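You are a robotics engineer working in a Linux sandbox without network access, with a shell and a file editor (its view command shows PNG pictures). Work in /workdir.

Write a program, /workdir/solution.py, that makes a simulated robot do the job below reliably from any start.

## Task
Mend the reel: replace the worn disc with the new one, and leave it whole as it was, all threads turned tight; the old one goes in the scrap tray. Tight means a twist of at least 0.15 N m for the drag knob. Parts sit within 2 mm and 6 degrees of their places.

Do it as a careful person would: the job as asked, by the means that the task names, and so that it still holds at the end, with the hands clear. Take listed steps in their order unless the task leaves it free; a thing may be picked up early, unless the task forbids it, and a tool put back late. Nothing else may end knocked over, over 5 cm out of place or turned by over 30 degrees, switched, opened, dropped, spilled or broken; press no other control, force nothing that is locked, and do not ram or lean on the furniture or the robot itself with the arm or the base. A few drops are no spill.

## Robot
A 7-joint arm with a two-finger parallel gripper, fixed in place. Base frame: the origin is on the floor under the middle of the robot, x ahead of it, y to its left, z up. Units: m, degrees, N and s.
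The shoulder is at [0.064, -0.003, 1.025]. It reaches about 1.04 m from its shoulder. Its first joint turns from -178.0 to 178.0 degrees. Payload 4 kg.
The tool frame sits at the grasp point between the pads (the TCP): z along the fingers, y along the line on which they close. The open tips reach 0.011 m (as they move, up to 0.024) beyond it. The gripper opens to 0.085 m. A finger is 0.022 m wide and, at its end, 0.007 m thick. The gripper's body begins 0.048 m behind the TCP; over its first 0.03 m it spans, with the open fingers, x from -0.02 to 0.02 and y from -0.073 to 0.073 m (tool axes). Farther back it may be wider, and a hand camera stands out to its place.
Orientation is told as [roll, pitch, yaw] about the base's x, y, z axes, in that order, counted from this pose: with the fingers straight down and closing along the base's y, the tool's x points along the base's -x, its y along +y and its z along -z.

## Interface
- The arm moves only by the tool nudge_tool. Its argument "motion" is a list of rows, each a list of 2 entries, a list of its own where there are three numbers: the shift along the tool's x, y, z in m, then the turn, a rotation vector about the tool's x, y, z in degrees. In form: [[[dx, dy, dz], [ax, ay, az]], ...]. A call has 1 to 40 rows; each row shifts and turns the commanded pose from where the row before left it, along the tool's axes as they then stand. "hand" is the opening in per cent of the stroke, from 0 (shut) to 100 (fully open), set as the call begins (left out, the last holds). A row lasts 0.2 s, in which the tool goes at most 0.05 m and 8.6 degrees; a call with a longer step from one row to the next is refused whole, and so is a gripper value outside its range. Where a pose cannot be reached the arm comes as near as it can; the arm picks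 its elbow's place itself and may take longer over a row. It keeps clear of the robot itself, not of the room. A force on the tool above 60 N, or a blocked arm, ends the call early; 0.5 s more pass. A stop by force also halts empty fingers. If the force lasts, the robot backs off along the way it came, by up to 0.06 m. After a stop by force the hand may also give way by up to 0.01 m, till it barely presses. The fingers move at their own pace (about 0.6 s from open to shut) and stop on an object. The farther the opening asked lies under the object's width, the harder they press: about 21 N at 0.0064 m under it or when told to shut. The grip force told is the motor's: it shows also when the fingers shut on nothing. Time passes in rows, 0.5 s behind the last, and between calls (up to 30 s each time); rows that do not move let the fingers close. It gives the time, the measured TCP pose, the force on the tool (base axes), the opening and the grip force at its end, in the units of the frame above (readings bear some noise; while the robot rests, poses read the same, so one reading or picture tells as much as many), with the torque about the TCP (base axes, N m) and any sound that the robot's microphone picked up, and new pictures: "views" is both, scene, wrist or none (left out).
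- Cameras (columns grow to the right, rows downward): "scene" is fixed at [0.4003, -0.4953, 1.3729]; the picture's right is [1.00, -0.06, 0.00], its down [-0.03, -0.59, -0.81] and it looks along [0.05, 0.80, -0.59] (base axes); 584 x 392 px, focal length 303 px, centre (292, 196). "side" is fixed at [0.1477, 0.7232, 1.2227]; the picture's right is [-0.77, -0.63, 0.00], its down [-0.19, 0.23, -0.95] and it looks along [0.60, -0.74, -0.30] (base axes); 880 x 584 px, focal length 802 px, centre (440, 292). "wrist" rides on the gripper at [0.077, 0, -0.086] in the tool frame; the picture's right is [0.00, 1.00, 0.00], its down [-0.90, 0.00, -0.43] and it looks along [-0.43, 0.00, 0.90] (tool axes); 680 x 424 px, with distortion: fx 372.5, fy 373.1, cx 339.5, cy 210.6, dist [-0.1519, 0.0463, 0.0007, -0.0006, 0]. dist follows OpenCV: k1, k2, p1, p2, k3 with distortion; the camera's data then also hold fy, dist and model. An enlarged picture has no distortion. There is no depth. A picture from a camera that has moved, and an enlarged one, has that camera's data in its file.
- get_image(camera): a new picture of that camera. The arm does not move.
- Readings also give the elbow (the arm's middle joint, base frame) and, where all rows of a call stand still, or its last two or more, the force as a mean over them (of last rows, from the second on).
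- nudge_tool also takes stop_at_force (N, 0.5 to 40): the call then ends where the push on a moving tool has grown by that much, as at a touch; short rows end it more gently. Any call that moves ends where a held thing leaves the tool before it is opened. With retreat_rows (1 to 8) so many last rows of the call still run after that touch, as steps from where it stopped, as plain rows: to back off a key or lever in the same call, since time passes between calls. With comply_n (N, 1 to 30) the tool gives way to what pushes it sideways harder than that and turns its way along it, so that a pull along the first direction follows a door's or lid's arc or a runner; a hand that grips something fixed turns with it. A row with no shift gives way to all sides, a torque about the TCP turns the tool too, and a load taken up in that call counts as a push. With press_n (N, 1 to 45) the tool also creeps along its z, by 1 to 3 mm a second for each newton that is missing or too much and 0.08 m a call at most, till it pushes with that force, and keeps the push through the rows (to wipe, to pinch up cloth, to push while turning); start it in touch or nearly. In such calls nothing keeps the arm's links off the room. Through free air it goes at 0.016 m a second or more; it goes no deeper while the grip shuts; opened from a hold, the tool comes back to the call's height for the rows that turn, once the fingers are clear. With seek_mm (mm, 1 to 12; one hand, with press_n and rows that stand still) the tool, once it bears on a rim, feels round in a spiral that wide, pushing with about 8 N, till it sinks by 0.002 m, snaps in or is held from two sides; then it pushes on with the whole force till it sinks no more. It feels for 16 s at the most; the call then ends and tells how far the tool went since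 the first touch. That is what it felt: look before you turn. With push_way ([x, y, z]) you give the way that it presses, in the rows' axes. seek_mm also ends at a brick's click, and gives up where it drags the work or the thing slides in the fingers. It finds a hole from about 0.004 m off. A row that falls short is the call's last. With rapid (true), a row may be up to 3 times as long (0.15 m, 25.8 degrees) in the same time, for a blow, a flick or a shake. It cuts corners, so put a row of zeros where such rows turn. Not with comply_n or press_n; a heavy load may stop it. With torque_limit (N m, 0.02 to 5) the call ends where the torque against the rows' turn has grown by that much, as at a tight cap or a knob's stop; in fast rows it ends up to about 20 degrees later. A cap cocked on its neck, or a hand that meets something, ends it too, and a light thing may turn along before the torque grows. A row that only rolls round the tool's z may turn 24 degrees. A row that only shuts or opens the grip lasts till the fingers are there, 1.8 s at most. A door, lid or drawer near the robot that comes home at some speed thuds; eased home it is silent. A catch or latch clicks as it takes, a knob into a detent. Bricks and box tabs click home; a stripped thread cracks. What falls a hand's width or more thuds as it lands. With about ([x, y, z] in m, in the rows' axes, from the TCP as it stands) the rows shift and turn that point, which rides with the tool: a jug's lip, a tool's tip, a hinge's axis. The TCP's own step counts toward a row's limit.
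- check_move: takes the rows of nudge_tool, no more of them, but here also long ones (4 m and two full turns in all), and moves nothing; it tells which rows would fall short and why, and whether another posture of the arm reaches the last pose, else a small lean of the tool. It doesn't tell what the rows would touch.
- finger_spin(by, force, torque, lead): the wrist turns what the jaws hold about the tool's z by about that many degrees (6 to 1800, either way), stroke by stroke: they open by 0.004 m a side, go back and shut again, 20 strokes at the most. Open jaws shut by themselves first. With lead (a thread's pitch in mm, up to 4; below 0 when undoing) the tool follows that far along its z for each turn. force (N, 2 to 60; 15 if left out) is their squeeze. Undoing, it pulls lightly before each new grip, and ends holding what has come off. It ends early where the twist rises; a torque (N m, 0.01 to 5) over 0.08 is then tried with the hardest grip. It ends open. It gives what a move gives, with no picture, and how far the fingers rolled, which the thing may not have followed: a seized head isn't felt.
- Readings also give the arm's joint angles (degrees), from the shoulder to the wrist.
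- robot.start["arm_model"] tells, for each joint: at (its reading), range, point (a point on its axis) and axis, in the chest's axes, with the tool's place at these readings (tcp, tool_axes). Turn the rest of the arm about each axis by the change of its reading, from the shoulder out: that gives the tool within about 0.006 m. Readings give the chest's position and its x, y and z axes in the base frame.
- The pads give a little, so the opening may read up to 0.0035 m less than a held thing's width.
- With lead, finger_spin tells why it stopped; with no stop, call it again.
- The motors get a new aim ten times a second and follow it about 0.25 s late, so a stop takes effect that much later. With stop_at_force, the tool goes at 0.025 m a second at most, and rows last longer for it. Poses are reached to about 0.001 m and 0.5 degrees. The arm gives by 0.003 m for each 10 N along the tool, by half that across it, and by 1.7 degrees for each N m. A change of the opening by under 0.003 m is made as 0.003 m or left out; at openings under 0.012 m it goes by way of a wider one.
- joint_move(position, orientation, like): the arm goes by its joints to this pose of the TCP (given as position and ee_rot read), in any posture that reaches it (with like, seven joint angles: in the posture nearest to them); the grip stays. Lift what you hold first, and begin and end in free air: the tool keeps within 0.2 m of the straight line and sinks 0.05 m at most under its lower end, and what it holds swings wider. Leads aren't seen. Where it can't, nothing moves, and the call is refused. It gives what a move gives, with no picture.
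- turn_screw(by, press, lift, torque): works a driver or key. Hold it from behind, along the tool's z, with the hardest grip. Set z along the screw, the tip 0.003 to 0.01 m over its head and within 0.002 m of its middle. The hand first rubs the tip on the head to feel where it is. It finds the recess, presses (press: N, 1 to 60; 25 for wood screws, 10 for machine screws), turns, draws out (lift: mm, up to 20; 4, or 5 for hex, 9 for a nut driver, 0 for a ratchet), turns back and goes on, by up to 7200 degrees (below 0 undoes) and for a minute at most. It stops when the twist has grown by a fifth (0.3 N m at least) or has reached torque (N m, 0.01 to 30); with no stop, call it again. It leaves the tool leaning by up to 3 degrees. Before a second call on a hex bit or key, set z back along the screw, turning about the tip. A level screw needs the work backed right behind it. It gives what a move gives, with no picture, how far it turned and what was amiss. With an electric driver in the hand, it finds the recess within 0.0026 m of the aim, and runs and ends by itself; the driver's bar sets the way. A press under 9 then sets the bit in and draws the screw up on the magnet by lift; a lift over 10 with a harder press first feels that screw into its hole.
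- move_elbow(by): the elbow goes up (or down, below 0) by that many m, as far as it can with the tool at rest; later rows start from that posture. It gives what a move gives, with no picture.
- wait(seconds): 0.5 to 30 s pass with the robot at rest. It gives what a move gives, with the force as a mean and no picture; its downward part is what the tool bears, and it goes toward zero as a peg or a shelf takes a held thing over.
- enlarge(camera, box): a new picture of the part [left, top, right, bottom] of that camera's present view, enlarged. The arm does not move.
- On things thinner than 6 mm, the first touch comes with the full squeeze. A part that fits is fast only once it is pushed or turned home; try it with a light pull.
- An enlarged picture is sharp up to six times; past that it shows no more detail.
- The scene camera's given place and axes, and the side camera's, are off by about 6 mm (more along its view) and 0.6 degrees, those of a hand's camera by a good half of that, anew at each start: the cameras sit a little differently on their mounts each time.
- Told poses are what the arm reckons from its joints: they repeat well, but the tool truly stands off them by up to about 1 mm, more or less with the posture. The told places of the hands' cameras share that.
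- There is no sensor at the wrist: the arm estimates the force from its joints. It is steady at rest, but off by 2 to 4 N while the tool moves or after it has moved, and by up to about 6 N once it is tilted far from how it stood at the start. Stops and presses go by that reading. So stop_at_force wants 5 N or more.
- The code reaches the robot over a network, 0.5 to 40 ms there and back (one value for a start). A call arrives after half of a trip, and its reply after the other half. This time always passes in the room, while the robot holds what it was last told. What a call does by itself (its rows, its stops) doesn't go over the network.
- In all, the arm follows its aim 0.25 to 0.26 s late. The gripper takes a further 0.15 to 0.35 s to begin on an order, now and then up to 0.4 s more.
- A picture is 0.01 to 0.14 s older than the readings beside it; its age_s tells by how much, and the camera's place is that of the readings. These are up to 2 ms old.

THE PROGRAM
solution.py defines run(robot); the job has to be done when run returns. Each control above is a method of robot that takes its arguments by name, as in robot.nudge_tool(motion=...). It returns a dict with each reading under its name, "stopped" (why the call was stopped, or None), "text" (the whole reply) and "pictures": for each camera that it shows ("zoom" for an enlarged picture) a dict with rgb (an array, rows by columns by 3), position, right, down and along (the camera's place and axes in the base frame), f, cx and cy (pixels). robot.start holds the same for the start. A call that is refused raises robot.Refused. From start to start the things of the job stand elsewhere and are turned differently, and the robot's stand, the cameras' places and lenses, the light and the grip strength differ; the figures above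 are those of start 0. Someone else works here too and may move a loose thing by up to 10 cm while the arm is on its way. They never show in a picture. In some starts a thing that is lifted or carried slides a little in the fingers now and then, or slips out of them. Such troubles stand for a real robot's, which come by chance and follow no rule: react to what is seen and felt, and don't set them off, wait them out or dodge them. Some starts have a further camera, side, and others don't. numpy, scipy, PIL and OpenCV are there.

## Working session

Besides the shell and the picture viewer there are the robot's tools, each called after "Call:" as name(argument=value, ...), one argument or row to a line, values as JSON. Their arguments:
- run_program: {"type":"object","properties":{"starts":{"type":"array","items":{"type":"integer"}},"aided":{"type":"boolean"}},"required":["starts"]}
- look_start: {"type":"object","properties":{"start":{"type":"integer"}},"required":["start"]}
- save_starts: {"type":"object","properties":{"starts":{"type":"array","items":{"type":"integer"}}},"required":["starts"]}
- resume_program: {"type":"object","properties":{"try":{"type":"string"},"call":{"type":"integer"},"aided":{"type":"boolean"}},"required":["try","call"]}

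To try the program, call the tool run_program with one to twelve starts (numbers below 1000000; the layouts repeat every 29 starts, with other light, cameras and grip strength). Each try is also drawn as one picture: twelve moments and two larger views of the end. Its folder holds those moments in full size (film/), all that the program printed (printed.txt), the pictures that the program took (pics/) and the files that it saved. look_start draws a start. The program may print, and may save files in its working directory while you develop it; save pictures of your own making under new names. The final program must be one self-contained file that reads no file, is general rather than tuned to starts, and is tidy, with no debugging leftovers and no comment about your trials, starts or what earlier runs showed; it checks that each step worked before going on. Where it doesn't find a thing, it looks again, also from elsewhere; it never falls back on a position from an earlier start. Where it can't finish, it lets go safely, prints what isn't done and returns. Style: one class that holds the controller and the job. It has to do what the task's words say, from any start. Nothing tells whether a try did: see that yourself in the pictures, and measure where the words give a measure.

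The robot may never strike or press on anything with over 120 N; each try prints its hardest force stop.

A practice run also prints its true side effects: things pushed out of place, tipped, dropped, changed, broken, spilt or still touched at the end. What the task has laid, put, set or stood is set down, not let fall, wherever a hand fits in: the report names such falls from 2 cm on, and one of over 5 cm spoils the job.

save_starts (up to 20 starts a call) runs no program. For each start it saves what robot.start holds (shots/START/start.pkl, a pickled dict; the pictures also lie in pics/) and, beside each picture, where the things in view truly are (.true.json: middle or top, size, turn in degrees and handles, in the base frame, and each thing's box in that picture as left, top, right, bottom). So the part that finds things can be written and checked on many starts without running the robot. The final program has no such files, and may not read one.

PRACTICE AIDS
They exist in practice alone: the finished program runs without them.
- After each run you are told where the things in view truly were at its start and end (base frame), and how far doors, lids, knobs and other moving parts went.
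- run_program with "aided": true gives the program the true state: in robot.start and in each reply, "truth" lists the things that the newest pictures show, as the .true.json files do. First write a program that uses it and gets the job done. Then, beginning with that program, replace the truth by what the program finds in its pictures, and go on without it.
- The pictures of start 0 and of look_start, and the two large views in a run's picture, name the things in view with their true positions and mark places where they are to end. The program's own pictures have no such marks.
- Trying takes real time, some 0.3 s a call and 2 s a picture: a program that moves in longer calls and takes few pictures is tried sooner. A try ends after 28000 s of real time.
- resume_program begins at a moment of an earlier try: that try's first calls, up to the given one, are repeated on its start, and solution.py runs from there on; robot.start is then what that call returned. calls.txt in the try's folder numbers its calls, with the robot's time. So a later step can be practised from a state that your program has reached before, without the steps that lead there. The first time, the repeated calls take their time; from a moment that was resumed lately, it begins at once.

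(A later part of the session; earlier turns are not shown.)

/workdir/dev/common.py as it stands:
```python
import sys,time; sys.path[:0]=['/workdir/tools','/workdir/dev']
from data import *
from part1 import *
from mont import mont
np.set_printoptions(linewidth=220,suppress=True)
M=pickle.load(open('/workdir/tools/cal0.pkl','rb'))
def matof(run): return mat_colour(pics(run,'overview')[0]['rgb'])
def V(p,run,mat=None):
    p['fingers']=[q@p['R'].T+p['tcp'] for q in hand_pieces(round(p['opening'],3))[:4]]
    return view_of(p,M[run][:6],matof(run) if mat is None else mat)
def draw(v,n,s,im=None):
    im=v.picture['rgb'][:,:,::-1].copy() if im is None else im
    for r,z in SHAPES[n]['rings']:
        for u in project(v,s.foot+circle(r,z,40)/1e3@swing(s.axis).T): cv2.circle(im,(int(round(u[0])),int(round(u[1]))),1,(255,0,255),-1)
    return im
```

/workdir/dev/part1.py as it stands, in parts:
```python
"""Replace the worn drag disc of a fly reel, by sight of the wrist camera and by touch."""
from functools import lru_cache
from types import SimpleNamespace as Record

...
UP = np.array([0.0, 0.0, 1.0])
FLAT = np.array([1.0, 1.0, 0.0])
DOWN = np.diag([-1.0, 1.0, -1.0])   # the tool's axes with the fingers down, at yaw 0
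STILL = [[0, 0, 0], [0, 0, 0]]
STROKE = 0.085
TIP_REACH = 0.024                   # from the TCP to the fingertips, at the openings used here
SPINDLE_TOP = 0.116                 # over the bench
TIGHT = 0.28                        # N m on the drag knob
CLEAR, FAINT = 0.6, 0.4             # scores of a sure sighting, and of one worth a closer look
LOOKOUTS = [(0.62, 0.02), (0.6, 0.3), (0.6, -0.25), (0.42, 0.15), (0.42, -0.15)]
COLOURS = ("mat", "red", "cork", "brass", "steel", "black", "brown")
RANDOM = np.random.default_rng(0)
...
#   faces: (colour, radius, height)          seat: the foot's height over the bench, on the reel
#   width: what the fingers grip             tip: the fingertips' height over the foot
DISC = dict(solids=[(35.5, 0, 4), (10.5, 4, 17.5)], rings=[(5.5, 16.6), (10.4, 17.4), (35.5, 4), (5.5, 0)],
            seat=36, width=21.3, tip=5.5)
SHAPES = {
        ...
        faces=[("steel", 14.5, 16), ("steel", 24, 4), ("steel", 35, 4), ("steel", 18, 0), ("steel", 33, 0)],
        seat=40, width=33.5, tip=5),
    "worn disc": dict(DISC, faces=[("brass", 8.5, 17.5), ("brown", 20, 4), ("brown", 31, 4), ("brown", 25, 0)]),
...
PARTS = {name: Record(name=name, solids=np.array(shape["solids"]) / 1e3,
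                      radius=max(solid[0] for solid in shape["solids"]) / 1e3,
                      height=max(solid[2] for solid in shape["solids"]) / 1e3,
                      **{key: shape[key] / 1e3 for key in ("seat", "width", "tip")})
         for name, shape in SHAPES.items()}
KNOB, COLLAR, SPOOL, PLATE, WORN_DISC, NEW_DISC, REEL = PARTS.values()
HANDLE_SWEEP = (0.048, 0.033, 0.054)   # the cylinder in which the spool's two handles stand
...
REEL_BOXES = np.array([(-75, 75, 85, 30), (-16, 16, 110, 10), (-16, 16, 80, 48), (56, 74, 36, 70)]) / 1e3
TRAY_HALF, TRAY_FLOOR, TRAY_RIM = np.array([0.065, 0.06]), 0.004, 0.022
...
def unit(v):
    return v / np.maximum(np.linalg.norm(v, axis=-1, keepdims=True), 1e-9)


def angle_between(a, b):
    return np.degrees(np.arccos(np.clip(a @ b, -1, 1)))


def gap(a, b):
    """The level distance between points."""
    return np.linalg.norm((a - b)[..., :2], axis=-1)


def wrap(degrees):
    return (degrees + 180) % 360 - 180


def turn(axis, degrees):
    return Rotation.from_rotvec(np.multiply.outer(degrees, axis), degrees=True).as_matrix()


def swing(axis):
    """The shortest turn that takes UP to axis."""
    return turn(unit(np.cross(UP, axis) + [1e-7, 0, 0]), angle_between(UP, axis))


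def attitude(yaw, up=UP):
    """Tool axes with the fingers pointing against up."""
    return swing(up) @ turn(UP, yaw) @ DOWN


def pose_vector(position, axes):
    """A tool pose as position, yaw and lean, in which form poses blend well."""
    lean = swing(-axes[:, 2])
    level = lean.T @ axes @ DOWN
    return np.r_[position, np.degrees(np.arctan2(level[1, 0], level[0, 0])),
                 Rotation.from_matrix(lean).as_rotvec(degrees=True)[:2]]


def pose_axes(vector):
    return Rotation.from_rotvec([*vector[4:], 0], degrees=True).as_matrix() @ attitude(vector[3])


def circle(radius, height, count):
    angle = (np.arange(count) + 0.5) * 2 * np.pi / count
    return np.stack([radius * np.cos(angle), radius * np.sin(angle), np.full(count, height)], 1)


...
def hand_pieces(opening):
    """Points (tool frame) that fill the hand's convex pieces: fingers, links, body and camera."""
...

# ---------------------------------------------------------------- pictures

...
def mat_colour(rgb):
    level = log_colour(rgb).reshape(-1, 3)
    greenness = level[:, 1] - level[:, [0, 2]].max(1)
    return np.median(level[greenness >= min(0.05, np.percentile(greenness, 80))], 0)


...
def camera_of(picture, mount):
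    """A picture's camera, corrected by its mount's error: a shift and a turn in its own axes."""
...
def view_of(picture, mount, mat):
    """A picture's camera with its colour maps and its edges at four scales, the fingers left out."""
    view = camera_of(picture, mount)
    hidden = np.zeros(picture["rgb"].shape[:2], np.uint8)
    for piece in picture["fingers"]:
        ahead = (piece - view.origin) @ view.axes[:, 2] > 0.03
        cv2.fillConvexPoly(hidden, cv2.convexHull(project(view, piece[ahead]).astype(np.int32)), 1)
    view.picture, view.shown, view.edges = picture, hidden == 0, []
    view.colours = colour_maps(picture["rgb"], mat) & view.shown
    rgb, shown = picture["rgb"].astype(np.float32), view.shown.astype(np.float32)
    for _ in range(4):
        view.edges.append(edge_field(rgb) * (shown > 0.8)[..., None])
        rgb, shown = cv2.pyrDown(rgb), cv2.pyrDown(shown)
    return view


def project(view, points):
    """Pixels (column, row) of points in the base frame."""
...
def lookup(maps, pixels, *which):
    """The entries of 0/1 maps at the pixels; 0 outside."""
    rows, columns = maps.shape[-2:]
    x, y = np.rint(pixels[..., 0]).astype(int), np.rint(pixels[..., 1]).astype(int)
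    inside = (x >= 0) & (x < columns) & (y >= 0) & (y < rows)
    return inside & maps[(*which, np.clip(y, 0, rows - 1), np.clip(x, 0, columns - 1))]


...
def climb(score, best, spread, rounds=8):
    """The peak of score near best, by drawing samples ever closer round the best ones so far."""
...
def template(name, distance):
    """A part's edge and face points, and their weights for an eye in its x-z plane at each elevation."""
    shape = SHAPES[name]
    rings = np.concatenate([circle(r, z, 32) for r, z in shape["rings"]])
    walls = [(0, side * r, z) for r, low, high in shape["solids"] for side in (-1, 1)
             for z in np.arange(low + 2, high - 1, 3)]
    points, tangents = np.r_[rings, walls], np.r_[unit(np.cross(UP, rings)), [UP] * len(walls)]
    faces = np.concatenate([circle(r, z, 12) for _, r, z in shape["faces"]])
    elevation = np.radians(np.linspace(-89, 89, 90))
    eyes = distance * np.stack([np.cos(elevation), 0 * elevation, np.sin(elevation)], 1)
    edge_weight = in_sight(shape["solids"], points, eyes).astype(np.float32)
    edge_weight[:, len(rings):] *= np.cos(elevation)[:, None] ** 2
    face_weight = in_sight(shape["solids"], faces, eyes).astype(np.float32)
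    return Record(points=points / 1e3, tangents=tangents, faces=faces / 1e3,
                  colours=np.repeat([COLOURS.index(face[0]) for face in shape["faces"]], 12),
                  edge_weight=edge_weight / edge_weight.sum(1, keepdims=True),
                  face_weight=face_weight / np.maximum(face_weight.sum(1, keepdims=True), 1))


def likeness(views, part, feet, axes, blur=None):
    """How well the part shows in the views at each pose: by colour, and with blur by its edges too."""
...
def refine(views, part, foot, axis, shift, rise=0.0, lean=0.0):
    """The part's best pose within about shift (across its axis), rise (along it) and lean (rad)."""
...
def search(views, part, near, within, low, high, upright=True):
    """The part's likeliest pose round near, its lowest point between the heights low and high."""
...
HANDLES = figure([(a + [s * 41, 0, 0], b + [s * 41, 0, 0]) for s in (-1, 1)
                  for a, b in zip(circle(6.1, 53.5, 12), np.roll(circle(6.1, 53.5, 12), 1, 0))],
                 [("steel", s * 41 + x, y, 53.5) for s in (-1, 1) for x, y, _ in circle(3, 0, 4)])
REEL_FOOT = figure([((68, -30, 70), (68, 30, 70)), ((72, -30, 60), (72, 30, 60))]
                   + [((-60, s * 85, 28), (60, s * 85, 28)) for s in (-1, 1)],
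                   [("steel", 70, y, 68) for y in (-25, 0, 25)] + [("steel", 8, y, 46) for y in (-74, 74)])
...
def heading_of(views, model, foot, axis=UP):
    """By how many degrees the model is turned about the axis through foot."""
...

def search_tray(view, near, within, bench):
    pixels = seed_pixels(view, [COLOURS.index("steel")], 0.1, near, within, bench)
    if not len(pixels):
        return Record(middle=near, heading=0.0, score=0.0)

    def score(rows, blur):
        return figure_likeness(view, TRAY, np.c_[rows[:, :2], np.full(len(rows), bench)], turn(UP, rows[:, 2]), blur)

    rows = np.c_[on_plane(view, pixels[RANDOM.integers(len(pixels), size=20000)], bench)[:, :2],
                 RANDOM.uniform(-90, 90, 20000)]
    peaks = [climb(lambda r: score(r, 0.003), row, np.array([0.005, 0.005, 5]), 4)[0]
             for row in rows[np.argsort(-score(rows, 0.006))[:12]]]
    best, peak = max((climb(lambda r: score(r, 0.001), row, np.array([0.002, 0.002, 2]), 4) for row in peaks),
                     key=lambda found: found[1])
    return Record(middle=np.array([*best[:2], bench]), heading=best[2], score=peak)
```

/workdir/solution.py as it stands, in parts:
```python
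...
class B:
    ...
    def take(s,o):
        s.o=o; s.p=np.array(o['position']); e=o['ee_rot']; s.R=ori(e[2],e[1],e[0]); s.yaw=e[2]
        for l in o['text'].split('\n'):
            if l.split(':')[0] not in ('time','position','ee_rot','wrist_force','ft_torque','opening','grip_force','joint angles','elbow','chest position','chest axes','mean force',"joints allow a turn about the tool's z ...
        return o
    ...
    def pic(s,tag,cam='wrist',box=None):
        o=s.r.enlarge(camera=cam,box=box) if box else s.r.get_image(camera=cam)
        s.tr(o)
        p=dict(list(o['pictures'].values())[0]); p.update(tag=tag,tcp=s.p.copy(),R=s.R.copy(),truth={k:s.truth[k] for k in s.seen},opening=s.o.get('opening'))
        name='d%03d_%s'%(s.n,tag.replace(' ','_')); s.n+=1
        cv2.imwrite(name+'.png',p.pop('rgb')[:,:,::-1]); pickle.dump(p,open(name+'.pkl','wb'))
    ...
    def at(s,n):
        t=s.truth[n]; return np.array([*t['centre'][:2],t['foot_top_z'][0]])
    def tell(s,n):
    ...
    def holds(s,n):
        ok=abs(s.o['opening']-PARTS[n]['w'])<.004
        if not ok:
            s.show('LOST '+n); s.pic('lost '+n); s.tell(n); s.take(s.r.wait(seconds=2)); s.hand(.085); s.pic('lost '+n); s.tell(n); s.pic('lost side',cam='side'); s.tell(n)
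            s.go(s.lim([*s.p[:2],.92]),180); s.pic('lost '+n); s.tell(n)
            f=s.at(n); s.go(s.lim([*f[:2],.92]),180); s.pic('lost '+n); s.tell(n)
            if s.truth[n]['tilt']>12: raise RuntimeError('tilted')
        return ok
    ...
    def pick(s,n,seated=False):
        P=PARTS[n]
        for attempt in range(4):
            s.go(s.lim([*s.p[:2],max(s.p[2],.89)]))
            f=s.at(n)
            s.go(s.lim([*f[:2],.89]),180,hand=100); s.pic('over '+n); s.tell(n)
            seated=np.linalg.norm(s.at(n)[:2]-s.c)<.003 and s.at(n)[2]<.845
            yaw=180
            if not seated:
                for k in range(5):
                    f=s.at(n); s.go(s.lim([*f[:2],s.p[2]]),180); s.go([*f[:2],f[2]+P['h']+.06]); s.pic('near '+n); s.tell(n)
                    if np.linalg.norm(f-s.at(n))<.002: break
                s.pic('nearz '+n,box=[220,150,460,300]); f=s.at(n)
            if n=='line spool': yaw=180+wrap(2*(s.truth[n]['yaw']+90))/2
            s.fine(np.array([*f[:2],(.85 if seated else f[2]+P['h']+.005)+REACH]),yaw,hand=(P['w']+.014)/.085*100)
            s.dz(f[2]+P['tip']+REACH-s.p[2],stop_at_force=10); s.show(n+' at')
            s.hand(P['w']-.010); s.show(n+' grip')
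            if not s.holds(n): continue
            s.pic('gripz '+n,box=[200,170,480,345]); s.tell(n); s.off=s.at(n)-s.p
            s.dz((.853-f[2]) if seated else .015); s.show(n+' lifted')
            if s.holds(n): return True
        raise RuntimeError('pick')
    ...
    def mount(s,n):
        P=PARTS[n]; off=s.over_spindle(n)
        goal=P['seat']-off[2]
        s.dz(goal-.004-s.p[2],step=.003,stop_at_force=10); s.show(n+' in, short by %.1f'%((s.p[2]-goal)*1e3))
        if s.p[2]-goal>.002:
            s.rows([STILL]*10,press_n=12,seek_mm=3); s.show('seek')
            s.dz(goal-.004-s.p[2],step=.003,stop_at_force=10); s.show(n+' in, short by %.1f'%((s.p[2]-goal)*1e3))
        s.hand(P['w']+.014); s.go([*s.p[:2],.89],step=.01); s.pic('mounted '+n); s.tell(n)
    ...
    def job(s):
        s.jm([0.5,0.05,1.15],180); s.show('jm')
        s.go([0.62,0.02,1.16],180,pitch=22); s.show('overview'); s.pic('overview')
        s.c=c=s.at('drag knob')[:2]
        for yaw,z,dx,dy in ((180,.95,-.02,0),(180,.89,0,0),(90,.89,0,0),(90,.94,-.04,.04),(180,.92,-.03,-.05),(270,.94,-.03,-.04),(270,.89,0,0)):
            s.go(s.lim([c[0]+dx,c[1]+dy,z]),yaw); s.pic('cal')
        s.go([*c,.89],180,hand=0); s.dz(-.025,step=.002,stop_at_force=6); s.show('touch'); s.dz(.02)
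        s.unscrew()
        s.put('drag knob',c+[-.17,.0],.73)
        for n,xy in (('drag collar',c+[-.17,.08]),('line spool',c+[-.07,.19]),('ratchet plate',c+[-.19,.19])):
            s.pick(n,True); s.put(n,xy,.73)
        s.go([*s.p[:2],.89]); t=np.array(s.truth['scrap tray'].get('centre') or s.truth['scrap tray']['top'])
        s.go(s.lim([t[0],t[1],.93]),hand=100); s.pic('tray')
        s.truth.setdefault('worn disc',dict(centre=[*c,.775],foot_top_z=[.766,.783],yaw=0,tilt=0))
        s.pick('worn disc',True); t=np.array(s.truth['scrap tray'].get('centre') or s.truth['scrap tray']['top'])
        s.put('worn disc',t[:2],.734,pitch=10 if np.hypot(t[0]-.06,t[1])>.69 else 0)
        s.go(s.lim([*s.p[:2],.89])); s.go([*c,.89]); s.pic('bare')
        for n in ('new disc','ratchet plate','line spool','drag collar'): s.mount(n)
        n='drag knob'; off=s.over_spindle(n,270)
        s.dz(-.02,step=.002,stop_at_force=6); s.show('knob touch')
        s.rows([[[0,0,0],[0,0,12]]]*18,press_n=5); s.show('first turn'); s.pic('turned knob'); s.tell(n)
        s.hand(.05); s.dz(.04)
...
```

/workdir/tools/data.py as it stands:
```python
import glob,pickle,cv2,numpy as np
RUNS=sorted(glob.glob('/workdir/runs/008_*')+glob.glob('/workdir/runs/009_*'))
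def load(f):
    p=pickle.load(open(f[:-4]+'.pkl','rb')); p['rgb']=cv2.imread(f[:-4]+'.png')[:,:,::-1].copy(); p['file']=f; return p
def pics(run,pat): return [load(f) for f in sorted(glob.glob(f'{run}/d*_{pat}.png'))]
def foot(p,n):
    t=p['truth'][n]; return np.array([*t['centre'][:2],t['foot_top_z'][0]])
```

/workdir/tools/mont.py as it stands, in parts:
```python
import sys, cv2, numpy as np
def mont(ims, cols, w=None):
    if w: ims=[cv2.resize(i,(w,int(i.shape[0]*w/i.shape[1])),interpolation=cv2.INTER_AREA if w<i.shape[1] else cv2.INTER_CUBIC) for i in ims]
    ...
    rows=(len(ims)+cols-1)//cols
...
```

```bash
cd /workdir/dev; python3 - <<'E'
s=open('part1.py').read()
s=s.replace("CLEAR, FAINT = 0.6, 0.4 ","CLEAR, FAINT = 0.55, 0.35")
s=s.replace('''        seat=40, width=33.5, tip=5),''','''        seat=40, width=33.5, tip=5, smooth=0.72),''')
s=s.replace('''#   width: what the fingers grip             tip: the fingertips' height over the foot
''','''#   width: what the fingers grip             tip: the fingertips' height over the foot
#   smooth: the share of the rings that are true circles, where one is toothed
''')
s=s.replace("edge_weight=edge_weight / edge_weight.sum(1, keepdims=True),","edge_weight=edge_weight / edge_weight.sum(1, keepdims=True) / shape.get(\"smooth\", 1),")
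a=s.index("    peaks = [climb("); b=s.index("    return Record(middle=np.array([*best")
s=s[:a]+'''    peaks = [climb(lambda r: score(r, 0.003), row + [0, 0, quarter], np.array([0.006, 0.006, 5]), 4)[0]
             for row in rows[np.argsort(-score(rows, 0.006))[:8]] for quarter in (0, 90)]
    best, peak = max((climb(lambda r: score(r, 0.001), row, np.array([0.003, 0.003, 2]), 5) for row in peaks),
                     key=lambda found: found[1])
'''+s[b:]
s=s.replace('''from functools import''','''from contextlib import suppress
from functools import''')
s=s.replace('''COLOURS = (''','''GRIP_BOX = [200, 170, 480, 345]     # the part of the wrist picture that shows a held thing
COLOURS = (''',1)
s=s.replace('''    for piece in picture["fingers"]:''','''    for piece in picture["in front"]:''').replace("the fingers left out","what is in front left out")
open('part1.py','w').write(s)
s=open('common.py').read().replace("p['fingers']","p['in front']"); open('common.py','w').write(s)
E
cat > part2.py <<'E'


class ReelMender:
    """The arm's controller and the job. A step that fails raises RuntimeError and is begun anew."""

    def __init__(self, robot):
        self.robot = robot
        self.setbacks = (RuntimeError, robot.Refused)
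        arm = robot.start["arm_model"]
        joints = np.array(arm["point"])
        self.shoulder = np.add(robot.start["chest position"], [*joints[0, :2], joints[1, 2]])
        self.arm_length = np.linalg.norm(joints[[3, 5]] - joints[[1, 3]], axis=1).sum() - 0.008
        self.hand_length = np.linalg.norm(arm["tcp"] - joints[5])
        self.mount = np.zeros(6)    # the error of the wrist camera's mount
        self.mat = None             # the mat's colour
        self.base = None            # where the spindle's axis meets the bench
        self.reel_heading = 0.0
        self.spool_heading = 0.0
        self.floor = None           # maps of the bench round the reel
        self.tray = None
        self.places = {}            # name -> where that part was last known to be
        self.held = None            # the part in the hand, with its pose in the tool frame
        self.read(robot.start)

    # ------------------------------------------------------------ moving

    def read(self, reply):
        self.tcp = np.array(reply["position"])
        self.axes = Rotation.from_euler("xyz", reply["ee_rot"], degrees=True).as_matrix() @ DOWN
        self.opening, self.joints = reply["opening"], reply["joint angles"]
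        self.stopped = reply["stopped"] or ""
        if self.held and (self.opening < self.held.part.width - 0.004 or "left the tool" in self.stopped):
            raise RuntimeError(f"the {self.forget_held().name} slipped from the fingers")

    def nudge(self, rows, opening=None, **options):
        if opening is not None:
            options["hand"] = float(np.clip(100 * opening / STROKE, 0, 100))
        for first in range(0, len(rows), 40):
            self.read(self.robot.nudge_tool(motion=rows[first:first + 40], **options))
            if self.stopped:
                break

    def shift(self, vector, step=0.01, **options):
        """Move straight by a vector in the base frame, without turning."""
        count = int(np.linalg.norm(vector) / step) + 1
        self.nudge([[(vector @ self.axes / count).tolist(), [0, 0, 0]]] * count, **options)

    def course(self, position, axes):
        """The tool's pose vector now and at a goal, turning the way that the last joint allows."""
        now, goal = pose_vector(self.tcp, self.axes), pose_vector(position, axes)
        goal[3] = now[3] + wrap(goal[3] - now[3] + self.joints[6]) - self.joints[6]
        return now, goal

    def follow(self, way, step=0.032, **options):
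        """Go through the pose vectors; without a force stop, the tool has to arrive."""
        poses = [way[0]]
        for a, b in zip(way, way[1:]):
            turning = abs(b[3] - a[3]) + np.linalg.norm(b[4:] - a[4:])
            count = int(np.ceil(max(np.linalg.norm(b[:3] - a[:3]) / step, turning / 8)))
            poses += list(np.linspace(a, b, count + 1)[1:])
        rows = [[((b - a)[:3] @ pose_axes(a)).tolist(),
                 Rotation.from_matrix(pose_axes(a).T @ pose_axes(b)).as_rotvec(degrees=True).tolist()]
                for a, b in zip(poses, poses[1:])]
        self.nudge(rows or [STILL], **options)
        if "stop_at_force" not in options and np.linalg.norm(self.tcp - way[-1][:3]) > 0.004:
            raise RuntimeError("the arm did not get where it should")

    def move(self, position, axes, **options):
        self.follow(self.course(position, axes), **options)

    def travel(self, position, axes, opening=None):
        """Go to a pose, no higher than it takes to pass over everything on the way."""
        now, goal = self.course(position, axes)
        length = gap(now[:3], goal[:3])
        turning = abs(goal[3] - now[3]) + np.linalg.norm(goal[4:] - now[4:])
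        way = np.linspace(now, goal, int(max(length / 0.02, turning / 7.9)) + 2)
        points = self.hand_points(max(self.opening, opening or 0))
        needed = [pose[2] + 0.012 - self.headroom(pose[:3], pose_axes(pose), points) for pose in way]
        needed = np.r_[np.maximum(needed, min(now[2], goal[2])), now[2], goal[2]]
        along = np.linspace(0, length, len(way))
        way[:, 2] = (needed - 1.2 * np.abs(along[:, None] - np.r_[along, 0, length])).max(1)
        self.follow([now, *way, goal], opening=opening)

    def reaches(self, position, axes):
        """Whether the arm reaches this pose, and can draw back from it along the fingers."""
        wrists = position - np.outer([self.hand_length, self.hand_length + 0.06], axes[:, 2])
        return np.linalg.norm(wrists - self.shoulder, axis=1).max() < self.arm_length

    def leanings(self, point):
        """Directions for the hand's back, from upright to leaning ever more toward the robot."""
        inward = unit((self.shoulder - point) * FLAT)
        return [UP * np.cos(lean) + inward * np.sin(lean) for lean in np.radians(np.arange(0, 45, 2))]

    def stance(self, position, yaw):
        for up in self.leanings(position):
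            if self.reaches(position, attitude(yaw, up)):
                return attitude(yaw, up)
        raise RuntimeError("a place is out of reach")

    # ------------------------------------------------------------ what stands where

    def hand_points(self, opening):
        """Points (tool frame) of the hand and of what it holds."""
        points = np.concatenate(hand_pieces(round(min(opening, STROKE), 3)))
        return np.r_[points, self.held_outline()] if self.held else points

    def held_outline(self):
        rings = [circle(r * share, z, 24) for r, low, high in self.held.part.solids
                 for z in (low, high) for share in (0.2, 0.6, 1)]
        return self.held.foot + np.concatenate(rings) @ swing(self.held.axis).T

    def skyline(self, points, but=None, margin=0.006):
        """The height of what stands under each point, leaving out one part."""
        local = (points - self.base) @ turn(UP, self.reel_heading)
        radius = gap(points, self.base)
        tops = [(radius < 0.005 + margin) * SPINDLE_TOP, (radius < 0.058) * WORN_DISC.seat,
                (np.abs(radius - 0.055) < 0.003 + margin) * SPOOL.seat]
        tops += [((local[..., 0] > near - margin) & (local[..., 0] < far + margin)
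                  & (np.abs(local[..., 1]) < half + margin)) * top for near, far, half, top in REEL_BOXES]
        if self.tray:
            outside = (np.abs((points - self.tray.middle) @ turn(UP, self.tray.heading))[..., :2] - TRAY_HALF).max(-1)
            tops += [(outside < 0) * TRAY_FLOOR, (np.abs(outside + 0.003) < 0.003 + margin) * TRAY_RIM]
        for name, pose in self.places.items():
            if PARTS[name] is but or self.held and PARTS[name] is self.held.part:
                continue
            slant = np.linalg.norm(pose.axis[:2])
            for r, low, high in list(PARTS[name].solids) + [HANDLE_SWEEP] * (PARTS[name] is SPOOL):
                middle, half = pose.foot + pose.axis * (low + high) / 2, (high - low) / 2
                top = middle[2] + half * abs(pose.axis[2]) + r * slant - self.base[2]
                tops.append((gap(points, middle) < r + half * slant + margin) * top)
        return self.base[2] + np.max(tops, 0)

    def headroom(self, position, axes, points, **options):
        points = position + points @ axes.T
        return (points[:, 2] - self.skyline(points, **options)).min()

    def map_floor(self, views):
        """Map how far each place round the reel is from anything but mat, and what is strange there."""
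        cells = self.base + np.dstack([*np.mgrid[-100:101, -100:101] * 0.005, np.zeros((201, 201))])
        free, shown = np.zeros((2, 201, 201), bool)
        for view in views:
            ahead = unit(cells - view.origin) @ view.axes[:, 2] > 0.6
            free |= ahead & lookup(view.colours, project(view, cells), COLOURS.index("mat"))
            shown |= ahead & lookup(view.shown, project(view, cells))
        free = cv2.medianBlur(free.astype(np.uint8), 5)
        known = self.skyline(cells, margin=0.025) > self.base[2]
        self.floor = Record(cells=cells, room=0.005 * cv2.distanceTransform(free, cv2.DIST_L2, 5),
                            strange=shown & (free == 0) & ~known)

    def crowding(self, position, axes, points):
        """The share of the hand that would be over strange things, which may be tall."""
        cells = (position + points @ axes.T - self.base)[:, 1::-1] / 0.005 + 100
        return lookup(self.floor.strange, cells).mean()

    def on_spindle(self, part, pose):
        return gap(pose.foot, self.base) < 0.008 and pose.foot[2] < self.base[2] + SPINDLE_TOP and pose.axis[2] > 0.8

    def seated(self, part, pose):
        return self.on_spindle(part, pose) and abs(pose.foot[2] - self.base[2] - part.seat) < 0.003

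    def standing(self, pose):
        return pose.axis[2] > 0.999 and pose.foot[2] < self.base[2] + TRAY_FLOOR + 0.001

    def in_tray(self, part, pose):
        local = (pose.foot + pose.axis * part.height / 2 - self.tray.middle) @ turn(UP, self.tray.heading)
        return (np.abs(local[:2]) < TRAY_HALF - 0.032).all() and local[2] < TRAY_RIM

    # ------------------------------------------------------------ looking

    def picture(self, box=None):
        reply = self.robot.enlarge(camera="wrist", box=box) if box else self.robot.get_image(camera="wrist")
        picture = dict(next(iter(reply["pictures"].values())))
        front = hand_pieces(round(min(self.opening, STROKE), 3))[:4]
        front = front + [self.held_outline()] if self.held and not box else front
        picture["in front"] = [self.tcp + piece @ self.axes.T for piece in front]
        return picture

    def see(self, box=None):
        picture = self.picture(box)
        if self.mat is None:
            self.mat = mat_colour(picture["rgb"])
        return view_of(picture, self.mount, self.mat)

    def look_at(self, point, height, yaw=180):
        position = point + UP * height
        self.travel(position, self.stance(position, yaw), STROKE)
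        return self.see()

    def overview(self, x, y):
        position = np.array([x, y, self.shoulder[2] + 0.135])
        axes = attitude(180, self.leanings(position)[11])
        if self.base is None:
            self.move(position, axes, opening=STROKE)
        else:
            self.travel(position, axes, STROKE)
        return self.see()

    def look_round(self, point):
        """Views for a search: over the point first, then from higher up, then of the whole bench."""
        point = np.array([*point[:2], self.base[2]])
        for height, yaw in ((0.175, 180), (0.3, 180), (0.3, 110)):
            with suppress(*self.setbacks):
                yield self.look_at(point, height, yaw)
        for x, y in LOOKOUTS:
            yield self.overview(x, y)

    def spot_on_spindle(self, view, part):
        heights = np.arange(part.seat - 0.003, SPINDLE_TOP, 0.0003)
        feet = self.base + np.outer(heights, UP)
        foot = feet[likeness([view], part, feet, np.tile(UP, (len(feet), 1)), 0.0005).argmax()]
        close = refine([view], part, foot, UP, 0.0004)
        return Record(foot=foot, axis=UP, score=close.score * (gap(close.foot, foot) < 0.0015))

    def spot_on_bench(self, view, part):
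        rough = search([view], part, self.base, 1.0, self.base[2], self.base[2])
        under = rough.foot + np.r_[circle(part.radius - 0.004, 0, 24), circle(0.005, 0, 4)]
        support = self.skyline(under, but=part, margin=0).max()
        pose = refine([view], part, np.array([*rough.foot[:2], support]), UP, 0.002)
        pose.score *= self.standing(pose)
        return pose

    def examine(self, part, rough):
        """The pose of a part that may lie anyhow, from two close views."""
        middle = rough.foot + rough.axis * part.height / 2
        views = [self.look_at(middle, 0.1 + part.radius / 2, yaw) for yaw in (140, 220)]
        pose = search(views, part, middle, 0.04, self.base[2], self.base[2] + SPINDLE_TOP, upright=False)
        for plain in (self.spot_on_bench(views[1], part), self.spot_on_spindle(views[1], part)):
            plain.score = min(plain.score, likeness(views, part, plain.foot[None], UP[None], 0.0006)[0] + 0.1)
            if plain.score > pose.score - 0.05:
                pose = plain
        return pose, views

    def find(self, part):
        """Look for a part, beginning where it was last known to be."""
        for view in self.look_round(self.places[part.name].foot):
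            pose, views = max(self.spot_on_spindle(view, part), self.spot_on_bench(view, part), key=lambda p: p.score), [view]
            if pose.score < CLEAR:
                pose = search([view], part, self.base, 1.0, self.base[2], self.base[2] + 0.09, upright=False)
                if pose.score < FAINT:
                    continue
                pose, views = self.examine(part, pose)
            elif np.linalg.norm(view.origin - pose.foot) > 0.33:
                pose, views = self.examine(part, pose)
            if pose.score > CLEAR:
                pose.heading = heading_of(views, HANDLES, pose.foot, pose.axis) if part is SPOOL else None
                self.places[part.name] = pose
                return pose
        raise RuntimeError(f"the {part.name} is nowhere to be seen")

    def find_tray(self, views):
        for view in views:
            self.tray = search_tray(view, self.base, 1.0, self.base[2])
            if self.tray.score > CLEAR:
                return
        self.tray = None
        raise RuntimeError("the scrap tray is nowhere to be seen")

    # ------------------------------------------------------------ the survey

    def survey(self):
        """Find the reel, calibrate the camera on its knob, and map what stands round it."""
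        self.base = None
        self.read(self.robot.joint_move(position=[0.5, 0.05, self.shoulder[2] + 0.125], orientation=[0, 0, 180],
                                        like=[0, 30, 0, 70, 0, 80, 0]))
        for x, y in LOOKOUTS:
            views = [self.overview(x, y)]
            reel = search(views, REEL, self.tcp, 0.7, self.shoulder[2] - 0.4, self.shoulder[2] - 0.1)
            if reel.score > CLEAR:
                break
        else:
            raise RuntimeError("the reel is nowhere to be seen")
        self.stack_at(reel.foot - UP * REEL.seat)
        views.append(self.overview(self.base[0] - 0.12, self.base[1] + 0.1))
        views += self.calibrate()
        views = [view_of(view.picture, self.mount, self.mat) for view in views]
        self.reel_heading = heading_of(views[2:], REEL_FOOT, self.base)
        self.spool_heading = heading_of(views[2:], HANDLES, self.places[SPOOL.name].foot)
        self.find_tray(chain(views[:2], self.look_round(self.base)))
        disc = max((self.spot_on_bench(view, NEW_DISC) for view in views[:2]), key=lambda pose: pose.score)
        self.places[NEW_DISC.name] = disc
        if disc.score < CLEAR:
            self.find(NEW_DISC)
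        self.map_floor(views)

    def stack_at(self, base):
        self.base = base
        for part in (KNOB, COLLAR, SPOOL, PLATE, WORN_DISC):
            self.places[part.name] = Record(foot=base + UP * part.seat, axis=UP)

    def calibrate(self):
        """Fit the camera's mount and the knob's place to views from all round and to one touch."""
        rise = UP * (KNOB.seat + KNOB.height)
        views, sightings = [], []

        def solve(touched):
            def misfit(x):
                cameras = [camera_of(view.picture, x[:6]) for view in views]
                error = np.array([(x[6:] - camera.origin) @ camera.axes for camera in cameras]) - sightings
                rays = unit(np.array(sightings))
                error -= 0.9 * rays * (error * rays).sum(1, keepdims=True)
                return np.r_[error.ravel() / 0.0003, x[:3] / 0.004, x[3:6] / 0.008, (x[8] - np.array(touched)) / 0.0001]

            fit = least_squares(misfit, np.r_[self.mount, self.base + rise], loss="soft_l1", x_scale=0.001)
            self.mount = fit.x[:6]
            self.stack_at(fit.x[6:] - rise)

        for yaw, x, y, height in ((180, -0.02, 0, 0.1), (180, 0, 0, 0.045), (90, 0, 0, 0.045), (90, -0.04, 0.04, 0.09),
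                                  (180, -0.03, -0.05, 0.07), (270, -0.03, -0.04, 0.09), (270, 0, 0, 0.045)):
            view = self.look_at(self.base + rise + [x, y, 0], height, yaw)
            foot = self.base + UP * KNOB.seat
            knob = search([view], KNOB, foot, 0.025, foot[2] - 0.02, foot[2] + 0.02)
            if knob.score > CLEAR:
                views.append(view)
                sightings.append((knob.foot + UP * KNOB.height - view.origin) @ view.axes)
                solve([])
        if len(views) < 5:
            raise RuntimeError("the drag knob does not show clearly")
        solve([self.touch_knob()])
        return views

    def touch_knob(self):
        """The height of the knob's top, felt with the shut fingers."""
        self.travel(self.base + UP * (KNOB.seat + KNOB.height + TIP_REACH + 0.018), attitude(180), 0)
        self.shift(-0.03 * UP, 0.002, stop_at_force=6)
        felt, top = bool(self.stopped), self.tcp[2] - TIP_REACH
        self.shift(0.02 * UP)
        if not felt:
            raise RuntimeError("the fingers did not meet the drag knob")
        return top

    # ------------------------------------------------------------ taking and setting down

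    def held_pose(self):
        return Record(foot=self.tcp + self.axes @ self.held.foot, axis=self.axes @ self.held.axis)

    def note_held(self, part, pose):
        self.held = Record(part=part, foot=(pose.foot - self.tcp) @ self.axes, axis=pose.axis @ self.axes)

    def forget_held(self):
        part = self.held.part
        self.places[part.name], self.held = self.held_pose(), None
        return part

    def check_held(self):
        """See how the held part sits in the fingers now, as it may have slid."""
        view, part, known = self.see(GRIP_BOX), self.held.part, self.held_pose()
        pose = refine([view], part, known.foot, known.axis, 0.0015)
        slid = refine([view], part, pose.foot, pose.axis, 0.002, 0.003, 0.08)
        pose = slid if slid.score > 1.15 * pose.score else pose
        if pose.score < FAINT:
            raise RuntimeError(f"the {part.name} does not sit well in the fingers")
        self.note_held(part, pose)

    def plan_grasp(self, part, pose):
        """The tool pose that takes the part with the most room round the hand and the least slant."""
        points = self.hand_points(part.width + 0.014)
        yaws = pose.heading + np.array([0, 180]) if part is SPOOL else np.arange(0, 360, 15)
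        options = []
        for yaw, slant in product(yaws, (0, 6, -6, 12, -12, 20, -20, 30, -30)):
            axes = attitude(yaw, pose.axis) @ turn(np.array([0, 1.0, 0]), slant)
            height = part.tip + 0.011 * abs(np.sin(np.radians(slant)))
            position = pose.foot + pose.axis * height - axes[:, 2] * TIP_REACH
            twist = abs(wrap(pose_vector(position, axes)[3] - 180))
            if twist > 135 or not self.reaches(position, axes):
                continue
            if self.on_spindle(part, pose):
                options.append((abs(slant) + twist / 30, position, axes))
                continue
            room = min(self.headroom(position - axes[:, 2] * back, axes, points, but=part, margin=0.004)
                       for back in (0, 0.02, 0.05))
            cost = abs(slant) + twist / 30 + 3000 * max(0, -room) + 200 * self.crowding(position, axes, points)
            options.append((cost, position, axes))
        if not options:
            raise RuntimeError(f"the {part.name} lies where the hand cannot take it")
        return min(options, key=lambda option: option[0])[1:]

    def pick(self, part, pose):
        """Grip the part, following it if it has been moved, and lift it clear."""
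        for _ in range(4):
            position, axes = self.plan_grasp(part, pose)
            threaded = self.on_spindle(part, pose)
            back = max(0.03, self.base[2] + SPINDLE_TOP + 0.02 - pose.foot[2] - part.tip) if threaded else 0.055
            self.travel(position - axes[:, 2] * back, axes, part.width + 0.014)
            if threaded:
                break
            close = refine([self.see()], part, pose.foot, pose.axis, 0.002)
            if close.score > CLEAR and np.linalg.norm(close.foot - pose.foot) < 0.004:
                position, pose = position + close.foot - pose.foot, close
                break
            pose = self.find(part)
        else:
            raise RuntimeError(f"the {part.name} does not stay in its place")
        self.move(position, axes, step=0.005, stop_at_force=10)
        if np.linalg.norm(self.tcp - position) > 0.004:
            raise RuntimeError(f"the fingers met something on the way to the {part.name}")
        if threaded and part is KNOB:
            pose = self.unscrew(pose)
        self.nudge([STILL], part.width - 0.01)
        if abs(self.opening - part.width) > 0.003:
            raise RuntimeError(f"the fingers missed the {part.name}")
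        self.note_held(part, pose)
        self.lift_clear()

    def lift_clear(self):
        pose = self.held_pose()
        threaded = self.on_spindle(self.held.part, pose)
        self.shift(UP * (self.base[2] + SPINDLE_TOP + 0.008 - pose.foot[2] if threaded else 0.012), 0.006)

    def unscrew(self, pose):
        """Turn the knob off its thread; gives its pose as the fingers then hold it."""
        for _ in range(6):
            self.read(self.robot.finger_spin(by=-1440, lead=-1.0, force=20, torque=0.6))
            if "come off" in self.stopped:
                return Record(foot=self.tcp + self.axes[:, 2] * (TIP_REACH + KNOB.tip), axis=-self.axes[:, 2])
        raise RuntimeError("the drag knob has not come off")

    def holding_at(self, foot, yaw, up=UP):
        """The tool pose that puts the held part's foot there, its axis along up."""
        axes = swing(up) @ turn(UP, yaw) @ swing(DOWN @ self.held.axis).T @ DOWN
        return foot - axes @ self.held.foot, axes

    def hover(self, spot, height, yaw=180):
        """Carry the held part to that height over the spot, tilting it only if the reach demands it."""
        for up in self.leanings(spot):
            position, axes = self.holding_at(spot + UP * (height + self.held.part.radius * np.linalg.norm(up[:2])), yaw, up)
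            if self.reaches(position, axes):
                return self.travel(position, axes)
        raise RuntimeError("a place is out of reach")

    def set_down(self, depth):
        self.shift(-depth * UP, 0.002, stop_at_force=6)
        if not self.stopped:
            raise RuntimeError(f"nothing bears the {self.held.part.name}")
        self.release()

    def release(self):
        """Open the fingers and draw them back."""
        width = self.forget_held().width if self.held else self.opening
        self.nudge([STILL], width + 0.014)
        self.shift(-0.05 * self.axes[:, 2], 0.012)

    def parking_spot(self):
        """A free place near the reel for the held part, with room for the hand and a clear way there."""
        part, spots = self.held.part, self.floor.cells[::2, ::2].reshape(-1, 3)
        radius, distance = max(part.radius, 0.03), gap(spots, self.base)
        room, detour = self.floor.room[::2, ::2].ravel() - radius, np.zeros(len(spots))
        others = [(pose.foot, max(PARTS[name].radius, 0.03)) for name, pose in self.places.items()
                  if name != part.name and gap(pose.foot, self.base) > 0.02]
        for foot, size in others + [(self.tray.middle, 0.09)] * bool(self.tray):
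            room = np.minimum(room, gap(spots, foot) - radius - size)
            share = np.clip(((spots - self.base) @ ((foot - self.base) * FLAT)) / np.maximum(distance, 0.01) ** 2, 0, 1)
            passing = gap(self.base + share[:, None] * (spots - self.base), foot)
            detour += np.maximum(0, part.radius + size + 0.01 - passing)
        cost = distance + 2 * detour - 1.5 * np.minimum(room, 0.05)
        usable = (room > 0.02) & (np.abs(gap(spots, self.shoulder) - 0.5) < 0.16)
        points = self.hand_points(self.opening + 0.014)
        for spot in spots[usable][np.argsort(cost[usable])]:
            position, axes = self.holding_at(spot, 180)
            high = points[points[:, 2] < -0.01]
            if self.headroom(position, axes, high, margin=0.012) > 0.008 and not self.crowding(position, axes, points):
                return spot
        raise RuntimeError(f"there is no room for the {part.name}")

    def park(self):
        self.hover(self.parking_spot(), 0.014)
        self.set_down(0.03)

    def fetch(self, part, pose):
        """Get the part squarely into the hand; one taken at a slant is stood up and taken again."""
        for _ in range(3):
            self.pick(part, pose)
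            if self.held.axis[2] < -0.99:
                return
            self.park()
            pose = self.find(part)
        raise RuntimeError(f"the {part.name} cannot be taken squarely")

    # ------------------------------------------------------------ the steps of the job

    def take_off(self, part):
        for _ in range(3):
            pose = self.find(part)
            if self.standing(pose):
                return
            self.pick(part, pose)
            self.park()
        raise RuntimeError(f"the {part.name} does not stand on the bench")

    def scrap(self, part):
        if not self.tray:
            self.find_tray(self.look_round(self.base))
        pose = self.find(part)
        if self.in_tray(part, pose):
            return
        self.pick(part, pose)
        for _ in range(4):
            known = self.tray.middle
            self.hover(known, 0.075)
            self.tray = search_tray(self.see(), known, 0.13, self.base[2])
            if self.tray.score < FAINT:
                self.tray = None
                raise RuntimeError("the scrap tray is not where it was")
            if gap(self.tray.middle, known) < 0.005:
                break
        self.hover(self.tray.middle, TRAY_FLOOR + 0.014)
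        self.set_down(0.03)
        self.find_tray(self.look_round(self.tray.middle))
        if not self.in_tray(part, self.find(part)):
            raise RuntimeError(f"the {part.name} is not in the tray")

    def aim(self, yaw):
        """Bring the held part over the spindle's tip, true to its axis."""
        self.travel(*self.holding_at(self.base + UP * (SPINDLE_TOP + 0.012), yaw))
        self.check_held()
        self.move(*self.holding_at(self.base + UP * (SPINDLE_TOP + 0.003), yaw))

    def put_on(self, part):
        pose = self.find(part)
        if self.seated(part, pose) and (part is not SPOOL or abs(wrap(2 * (pose.heading - self.spool_heading))) < 8):
            return
        self.fetch(part, pose)
        self.aim(180 + wrap(2 * self.spool_heading) / 2 if part is SPOOL else 180)
        seat = self.base[2] + part.seat
        for tries in range(3):
            if tries:
                self.nudge([STILL] * 10, press_n=12, seek_mm=3)
            self.shift(UP * (seat - 0.004 - self.held_pose().foot[2]), 0.003, stop_at_force=10)
            if self.held_pose().foot[2] < seat + 0.002:
                break
        else:
            raise RuntimeError(f"the {part.name} does not go down the spindle")
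        self.release()
        if not self.seated(part, self.find(part)):
            raise RuntimeError(f"the {part.name} is not on its seat")

    def screw_on(self, part):
        pose = self.find(part)
        if not self.on_spindle(part, pose) or pose.axis[2] < 0.999 or self.crossed:
            self.fetch(part, pose)
            self.aim(270)
            self.shift(-0.014 * UP, 0.002, stop_at_force=6)
            self.nudge([[[0, 0, 0], [0, 0, 12]]] * 18, press_n=5)
            self.release()
            pose = self.find(part)
        self.crossed = True
        if not self.on_spindle(part, pose):
            raise RuntimeError("the drag knob has not caught its thread")
        self.travel(pose.foot + UP * (TIP_REACH + 0.04), attitude(180), part.width + 0.014)
        for call in range(6):
            height = max(pose.foot[2] - 0.002 * call, self.base[2] + part.seat) + part.tip + TIP_REACH
            self.move(np.array([*self.base[:2], height]), attitude(pose_vector(self.tcp, self.axes)[3]), step=0.005, stop_at_force=10)
            self.read(self.robot.finger_spin(by=1440, lead=1.0, force=20, torque=TIGHT))
            if "torque" in self.stopped:
                break
        else:
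            raise RuntimeError("the drag knob does not get tight")
        self.release()
        if abs(self.touch_knob() - self.base[2] - part.seat - part.height) > 0.001:
            raise RuntimeError("the drag knob is tight but not home")

    # ------------------------------------------------------------ the job

    def let_go(self):
        """Free the hand after a setback, setting down what it still holds."""
        if self.held:
            with suppress(*self.setbacks):
                self.lift_clear()
                self.park()
        if self.held:
            with suppress(*self.setbacks):
                self.shift(-0.2 * UP, 0.004, stop_at_force=6)
        with suppress(*self.setbacks):
            self.release()

    def persist(self, what, step, *parts):
        for _ in range(6):
            try:
                step(*parts)
                return True
            except self.setbacks as setback:
                print(f"Setback in the step '{what}': {setback}.")
                self.let_go()
        return False

    def mend(self):
        self.crossed = False
        steps = [("find the reel", self.survey)]
        steps += [(f"take off the {part.name}", self.take_off, part) for part in (KNOB, COLLAR, SPOOL, PLATE)]
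        steps += [("put the worn disc in the tray", self.scrap, WORN_DISC)]
        steps += [(f"put on the {part.name}", self.put_on, part) for part in (NEW_DISC, PLATE, SPOOL, COLLAR)]
        steps += [("screw the drag knob tight", self.screw_on, KNOB)]
        while steps and self.persist(*steps[0]):
            steps.pop(0)
        with suppress(*self.setbacks):
            self.shift(0.06 * UP, 0.02)
        print("Not done: " + "; ".join(step[0] for step in steps) + "." if steps else "The reel is mended.")


def run(robot):
    ReelMender(robot).mend()
E
sed -i 's/^from types import/from itertools import chain, product\nfrom types import/' part1.py
cat > tail.py <<'E'


# ======================= development only =======================
import pickle, time, traceback, sys
def _instrument():
    C = ReelMender
    log = open('log.txt', 'w'); S = Record(depth=0, n=0, truth={}, seen=set(), t=0)
    def say(*a): print('%6.1f' % S.t, '  ' * S.depth + ' '.join(map(str, a)), file=log, flush=True)
    def fmt(x):
        if isinstance(x, Record):
            if hasattr(x, 'name'): return x.name
            if hasattr(x, 'foot'): return 'foot%s tilt%.1f s%.2f%s' % (np.round(x.foot * 1e3, 1).tolist(), angle_between(x.axis, UP), getattr(x, 'score', -1), '' if getattr(x, 'heading', None) is None else ' h%.0f' % x.heading)
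            if hasattr(x, 'middle'): return 'tray%s h%.0f s%.2f' % (np.round(x.middle * 1e3).tolist(), x.heading, x.score)
            return 'view'
        if isinstance(x, np.ndarray): return str(np.round(x * 1e3, 1).tolist()) if x.shape == (3,) else 'yl' + str(np.round(pose_vector(np.zeros(3), x)[3:]).tolist()) if x.shape == (3, 3) else 'arr'
        if isinstance(x, (tuple, list)): return '(' + ','.join(fmt(y) for y in x[:4]) + ')'
        if isinstance(x, float): return '%.4f' % x
        return str(x)[:40]
    def truth(name):
        t = S.truth.get(name)
        return 'TRUE %s z%s tilt%s yaw%s%s' % (t['centre'], t['foot_top_z'], t['tilt'], t['yaw'], '' if name in S.seen else ' OLD') if t and 'centre' in t else ''
    def wrapm(name):
        f = getattr(C, name)
        def g(self, *a, **k):
            brief = name in ('spot_on_spindle', 'spot_on_bench', 'plan_grasp', 'parking_spot', 'touch_knob', 'check_held')
            if not brief: say(name, *map(fmt, a))
            S.depth += 1; before = fmt(self.held_pose()) if name == 'check_held' else ''
            try: r = f(self, *a, **k)
            except Exception as e:
                S.depth -= 1; say('!!', name, repr(e)[:150]); raise
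            S.depth -= 1
            if name == 'check_held': say('held', before, '->', fmt(self.held_pose()), truth(self.held.part.name))
            elif name in ('find_tray',): say('=', fmt(self.tray), truth('scrap tray'))
            elif name == 'survey': say('= base', fmt(self.base), 'mount', np.round(self.mount[:3] * 1e3, 1), np.round(np.degrees(self.mount[3:]), 2), self.reel_heading, self.spool_heading, truth('drag knob')); pickle.dump(self.floor, open('floor.pkl', 'wb'))
            elif r is not None: say('=', name, fmt(r), truth(a[0].name) if name in ('find', 'examine') else '')
            return r
        setattr(C, name, g)
    for n in 'survey find find_tray examine spot_on_spindle spot_on_bench plan_grasp pick park parking_spot touch_knob check_held take_off scrap put_on screw_on let_go aim fetch set_down'.split(): wrapm(n)
    for n in ('search', 'search_tray', 'refine'):
        def wrapf(n, f=globals()[n]):
            def g(*a, **k):
                r = f(*a, **k)
                if sys._getframe(1).f_code.co_name not in ('search', 'spot_on_spindle', 'spot_on_bench'): say('.', n, fmt(r))
                return r
            globals()[n] = g
        wrapf(n)
    read = C.read
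    def rd(self, o):
        S.t = o['time']; S.calls = getattr(S, 'calls', -1) + 1
        extra = [l[:130] for l in o['text'].split('\n') if l.split(':')[0] not in ('time', 'position', 'ee_rot', 'wrist_force', 'ft_torque', 'opening', 'grip_force', 'joint angles', 'elbow', 'chest position', 'chest axes', 'mean force', "joints allow a turn about the tool's z of") and 'changed by as much' not in l]
        say('  #%d' % S.calls, np.round(np.array(o['position']) * 1e3, 1).tolist(), [round(x) for x in o['ee_rot']], 'o%.1f' % (o['opening'] * 1e3), 'F', o['wrist_force'], 'j3 %d j7 %d' % (o['joint angles'][2], o['joint angles'][6]), 'STOP' if o['stopped'] else '', *extra)
        return read(self, o)
    C.read = rd
    class Spy:
        def __init__(s, r): s.r = r
        def __getattr__(s, n):
            f = getattr(s.r, n)
            if n not in ('get_image', 'enlarge'): return f
            def g(**k):
                o = f(**k); S.seen = set(); S.calls += 1
                for x in o.get('truth') or []:
                    if 'centre' in x or x['name'] not in S.truth: S.truth[x['name']] = x; S.seen.add(x['name'])
                return o
            return g
    pic = C.picture
    def pc(self, box=None):
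        p = pic(self, box); name = 'd%03d' % S.n; S.n += 1; say('  #%d pic' % S.calls, name)
        cv2.imwrite(name + '.png', p['rgb'][:, :, ::-1])
        pickle.dump(dict({k: v for k, v in p.items() if k != 'rgb'}, truth={k: S.truth[k] for k in S.seen}, state={k: v for k, v in vars(self).items() if k not in ('robot', 'setbacks', 'floor')}), open(name + '.pkl', 'wb'))
        return p
    C.picture = pc
    return Spy
_plain_run = run
def run(robot):
    _plain_run(_instrument()(robot))
E
cat > build.sh <<'E'
#!/bin/sh
cd /workdir/dev
if [ "$1" = final ]; then cat part1.py part2.py > ../solution.py; else cat part1.py part2.py tail.py $1 > ../solution.py; fi
python3 -m py_compile ../solution.py && wc -l ../solution.py
E
chmod +x build.sh; ./build.sh; python3 -m pyflakes ../solution.py 2>&1 | head
```

```text
1096 ../solution.py
python3.13: No module named pyflakes
```

Call:
run_program(
  starts=[14],
  aided=true,
)

```text
start 14: the program ran to its end; ended at 731 s after 237 calls; force stops 0; side effects: none; picture: runs/010_start14/film.png
truly, at the start (base frame, m): new disc middle [0.692, 0.077, 0.739], turned 46.0 degrees; ratchet plate middle [0.61, 0.2, 0.778], turned -90.0 degrees; line spool middle [0.61, 0.2, 0.804], turned -90.0 degrees; drag collar middle [0.61, 0.2, 0.828], turned -90.0 degrees; drag knob middle [0.61, 0.2, 0.843], turned -90.0 degrees; scrap tray top [0.51, -0.049, 0.734], turned -114.0 degrees
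truly, at the end (base frame, m): new disc middle [0.61, 0.2, 0.775], turned -13.0 degrees; ratchet plate middle [0.611, 0.2, 0.778], turned -99.0 degrees; line spool middle [0.61, 0.2, 0.804], turned -92.0 degrees; drag collar middle [0.611, 0.2, 0.828], turned -108.0 degrees; drag knob middle [0.61, 0.2, 0.843], turned -173.0 degrees; worn disc middle [0.511, -0.052, 0.743], turned -96.0 degrees; scrap tray top [0.51, -0.049, 0.734], turned -114.0 degrees; leaflet middle [0.889, 0.21, 0.863], turned -90.0 degrees; scrap tray middle [0.51, -0.049, 0.741], turned -114.0 degrees
Setback in the step 'take off the drag collar': the drag collar slipped from the fingers.
Setback in the step 'put on the line spool': the line spool does not sit well in the fingers.
Setback in the step 'put on the line spool': the line spool does not sit well in the fingers.
Setback in the step 'put on the line spool': the line spool does not sit well in the fingers.
Setback in the step 'put on the drag collar': the drag collar slipped from the fingers.
The reel is mended.
```

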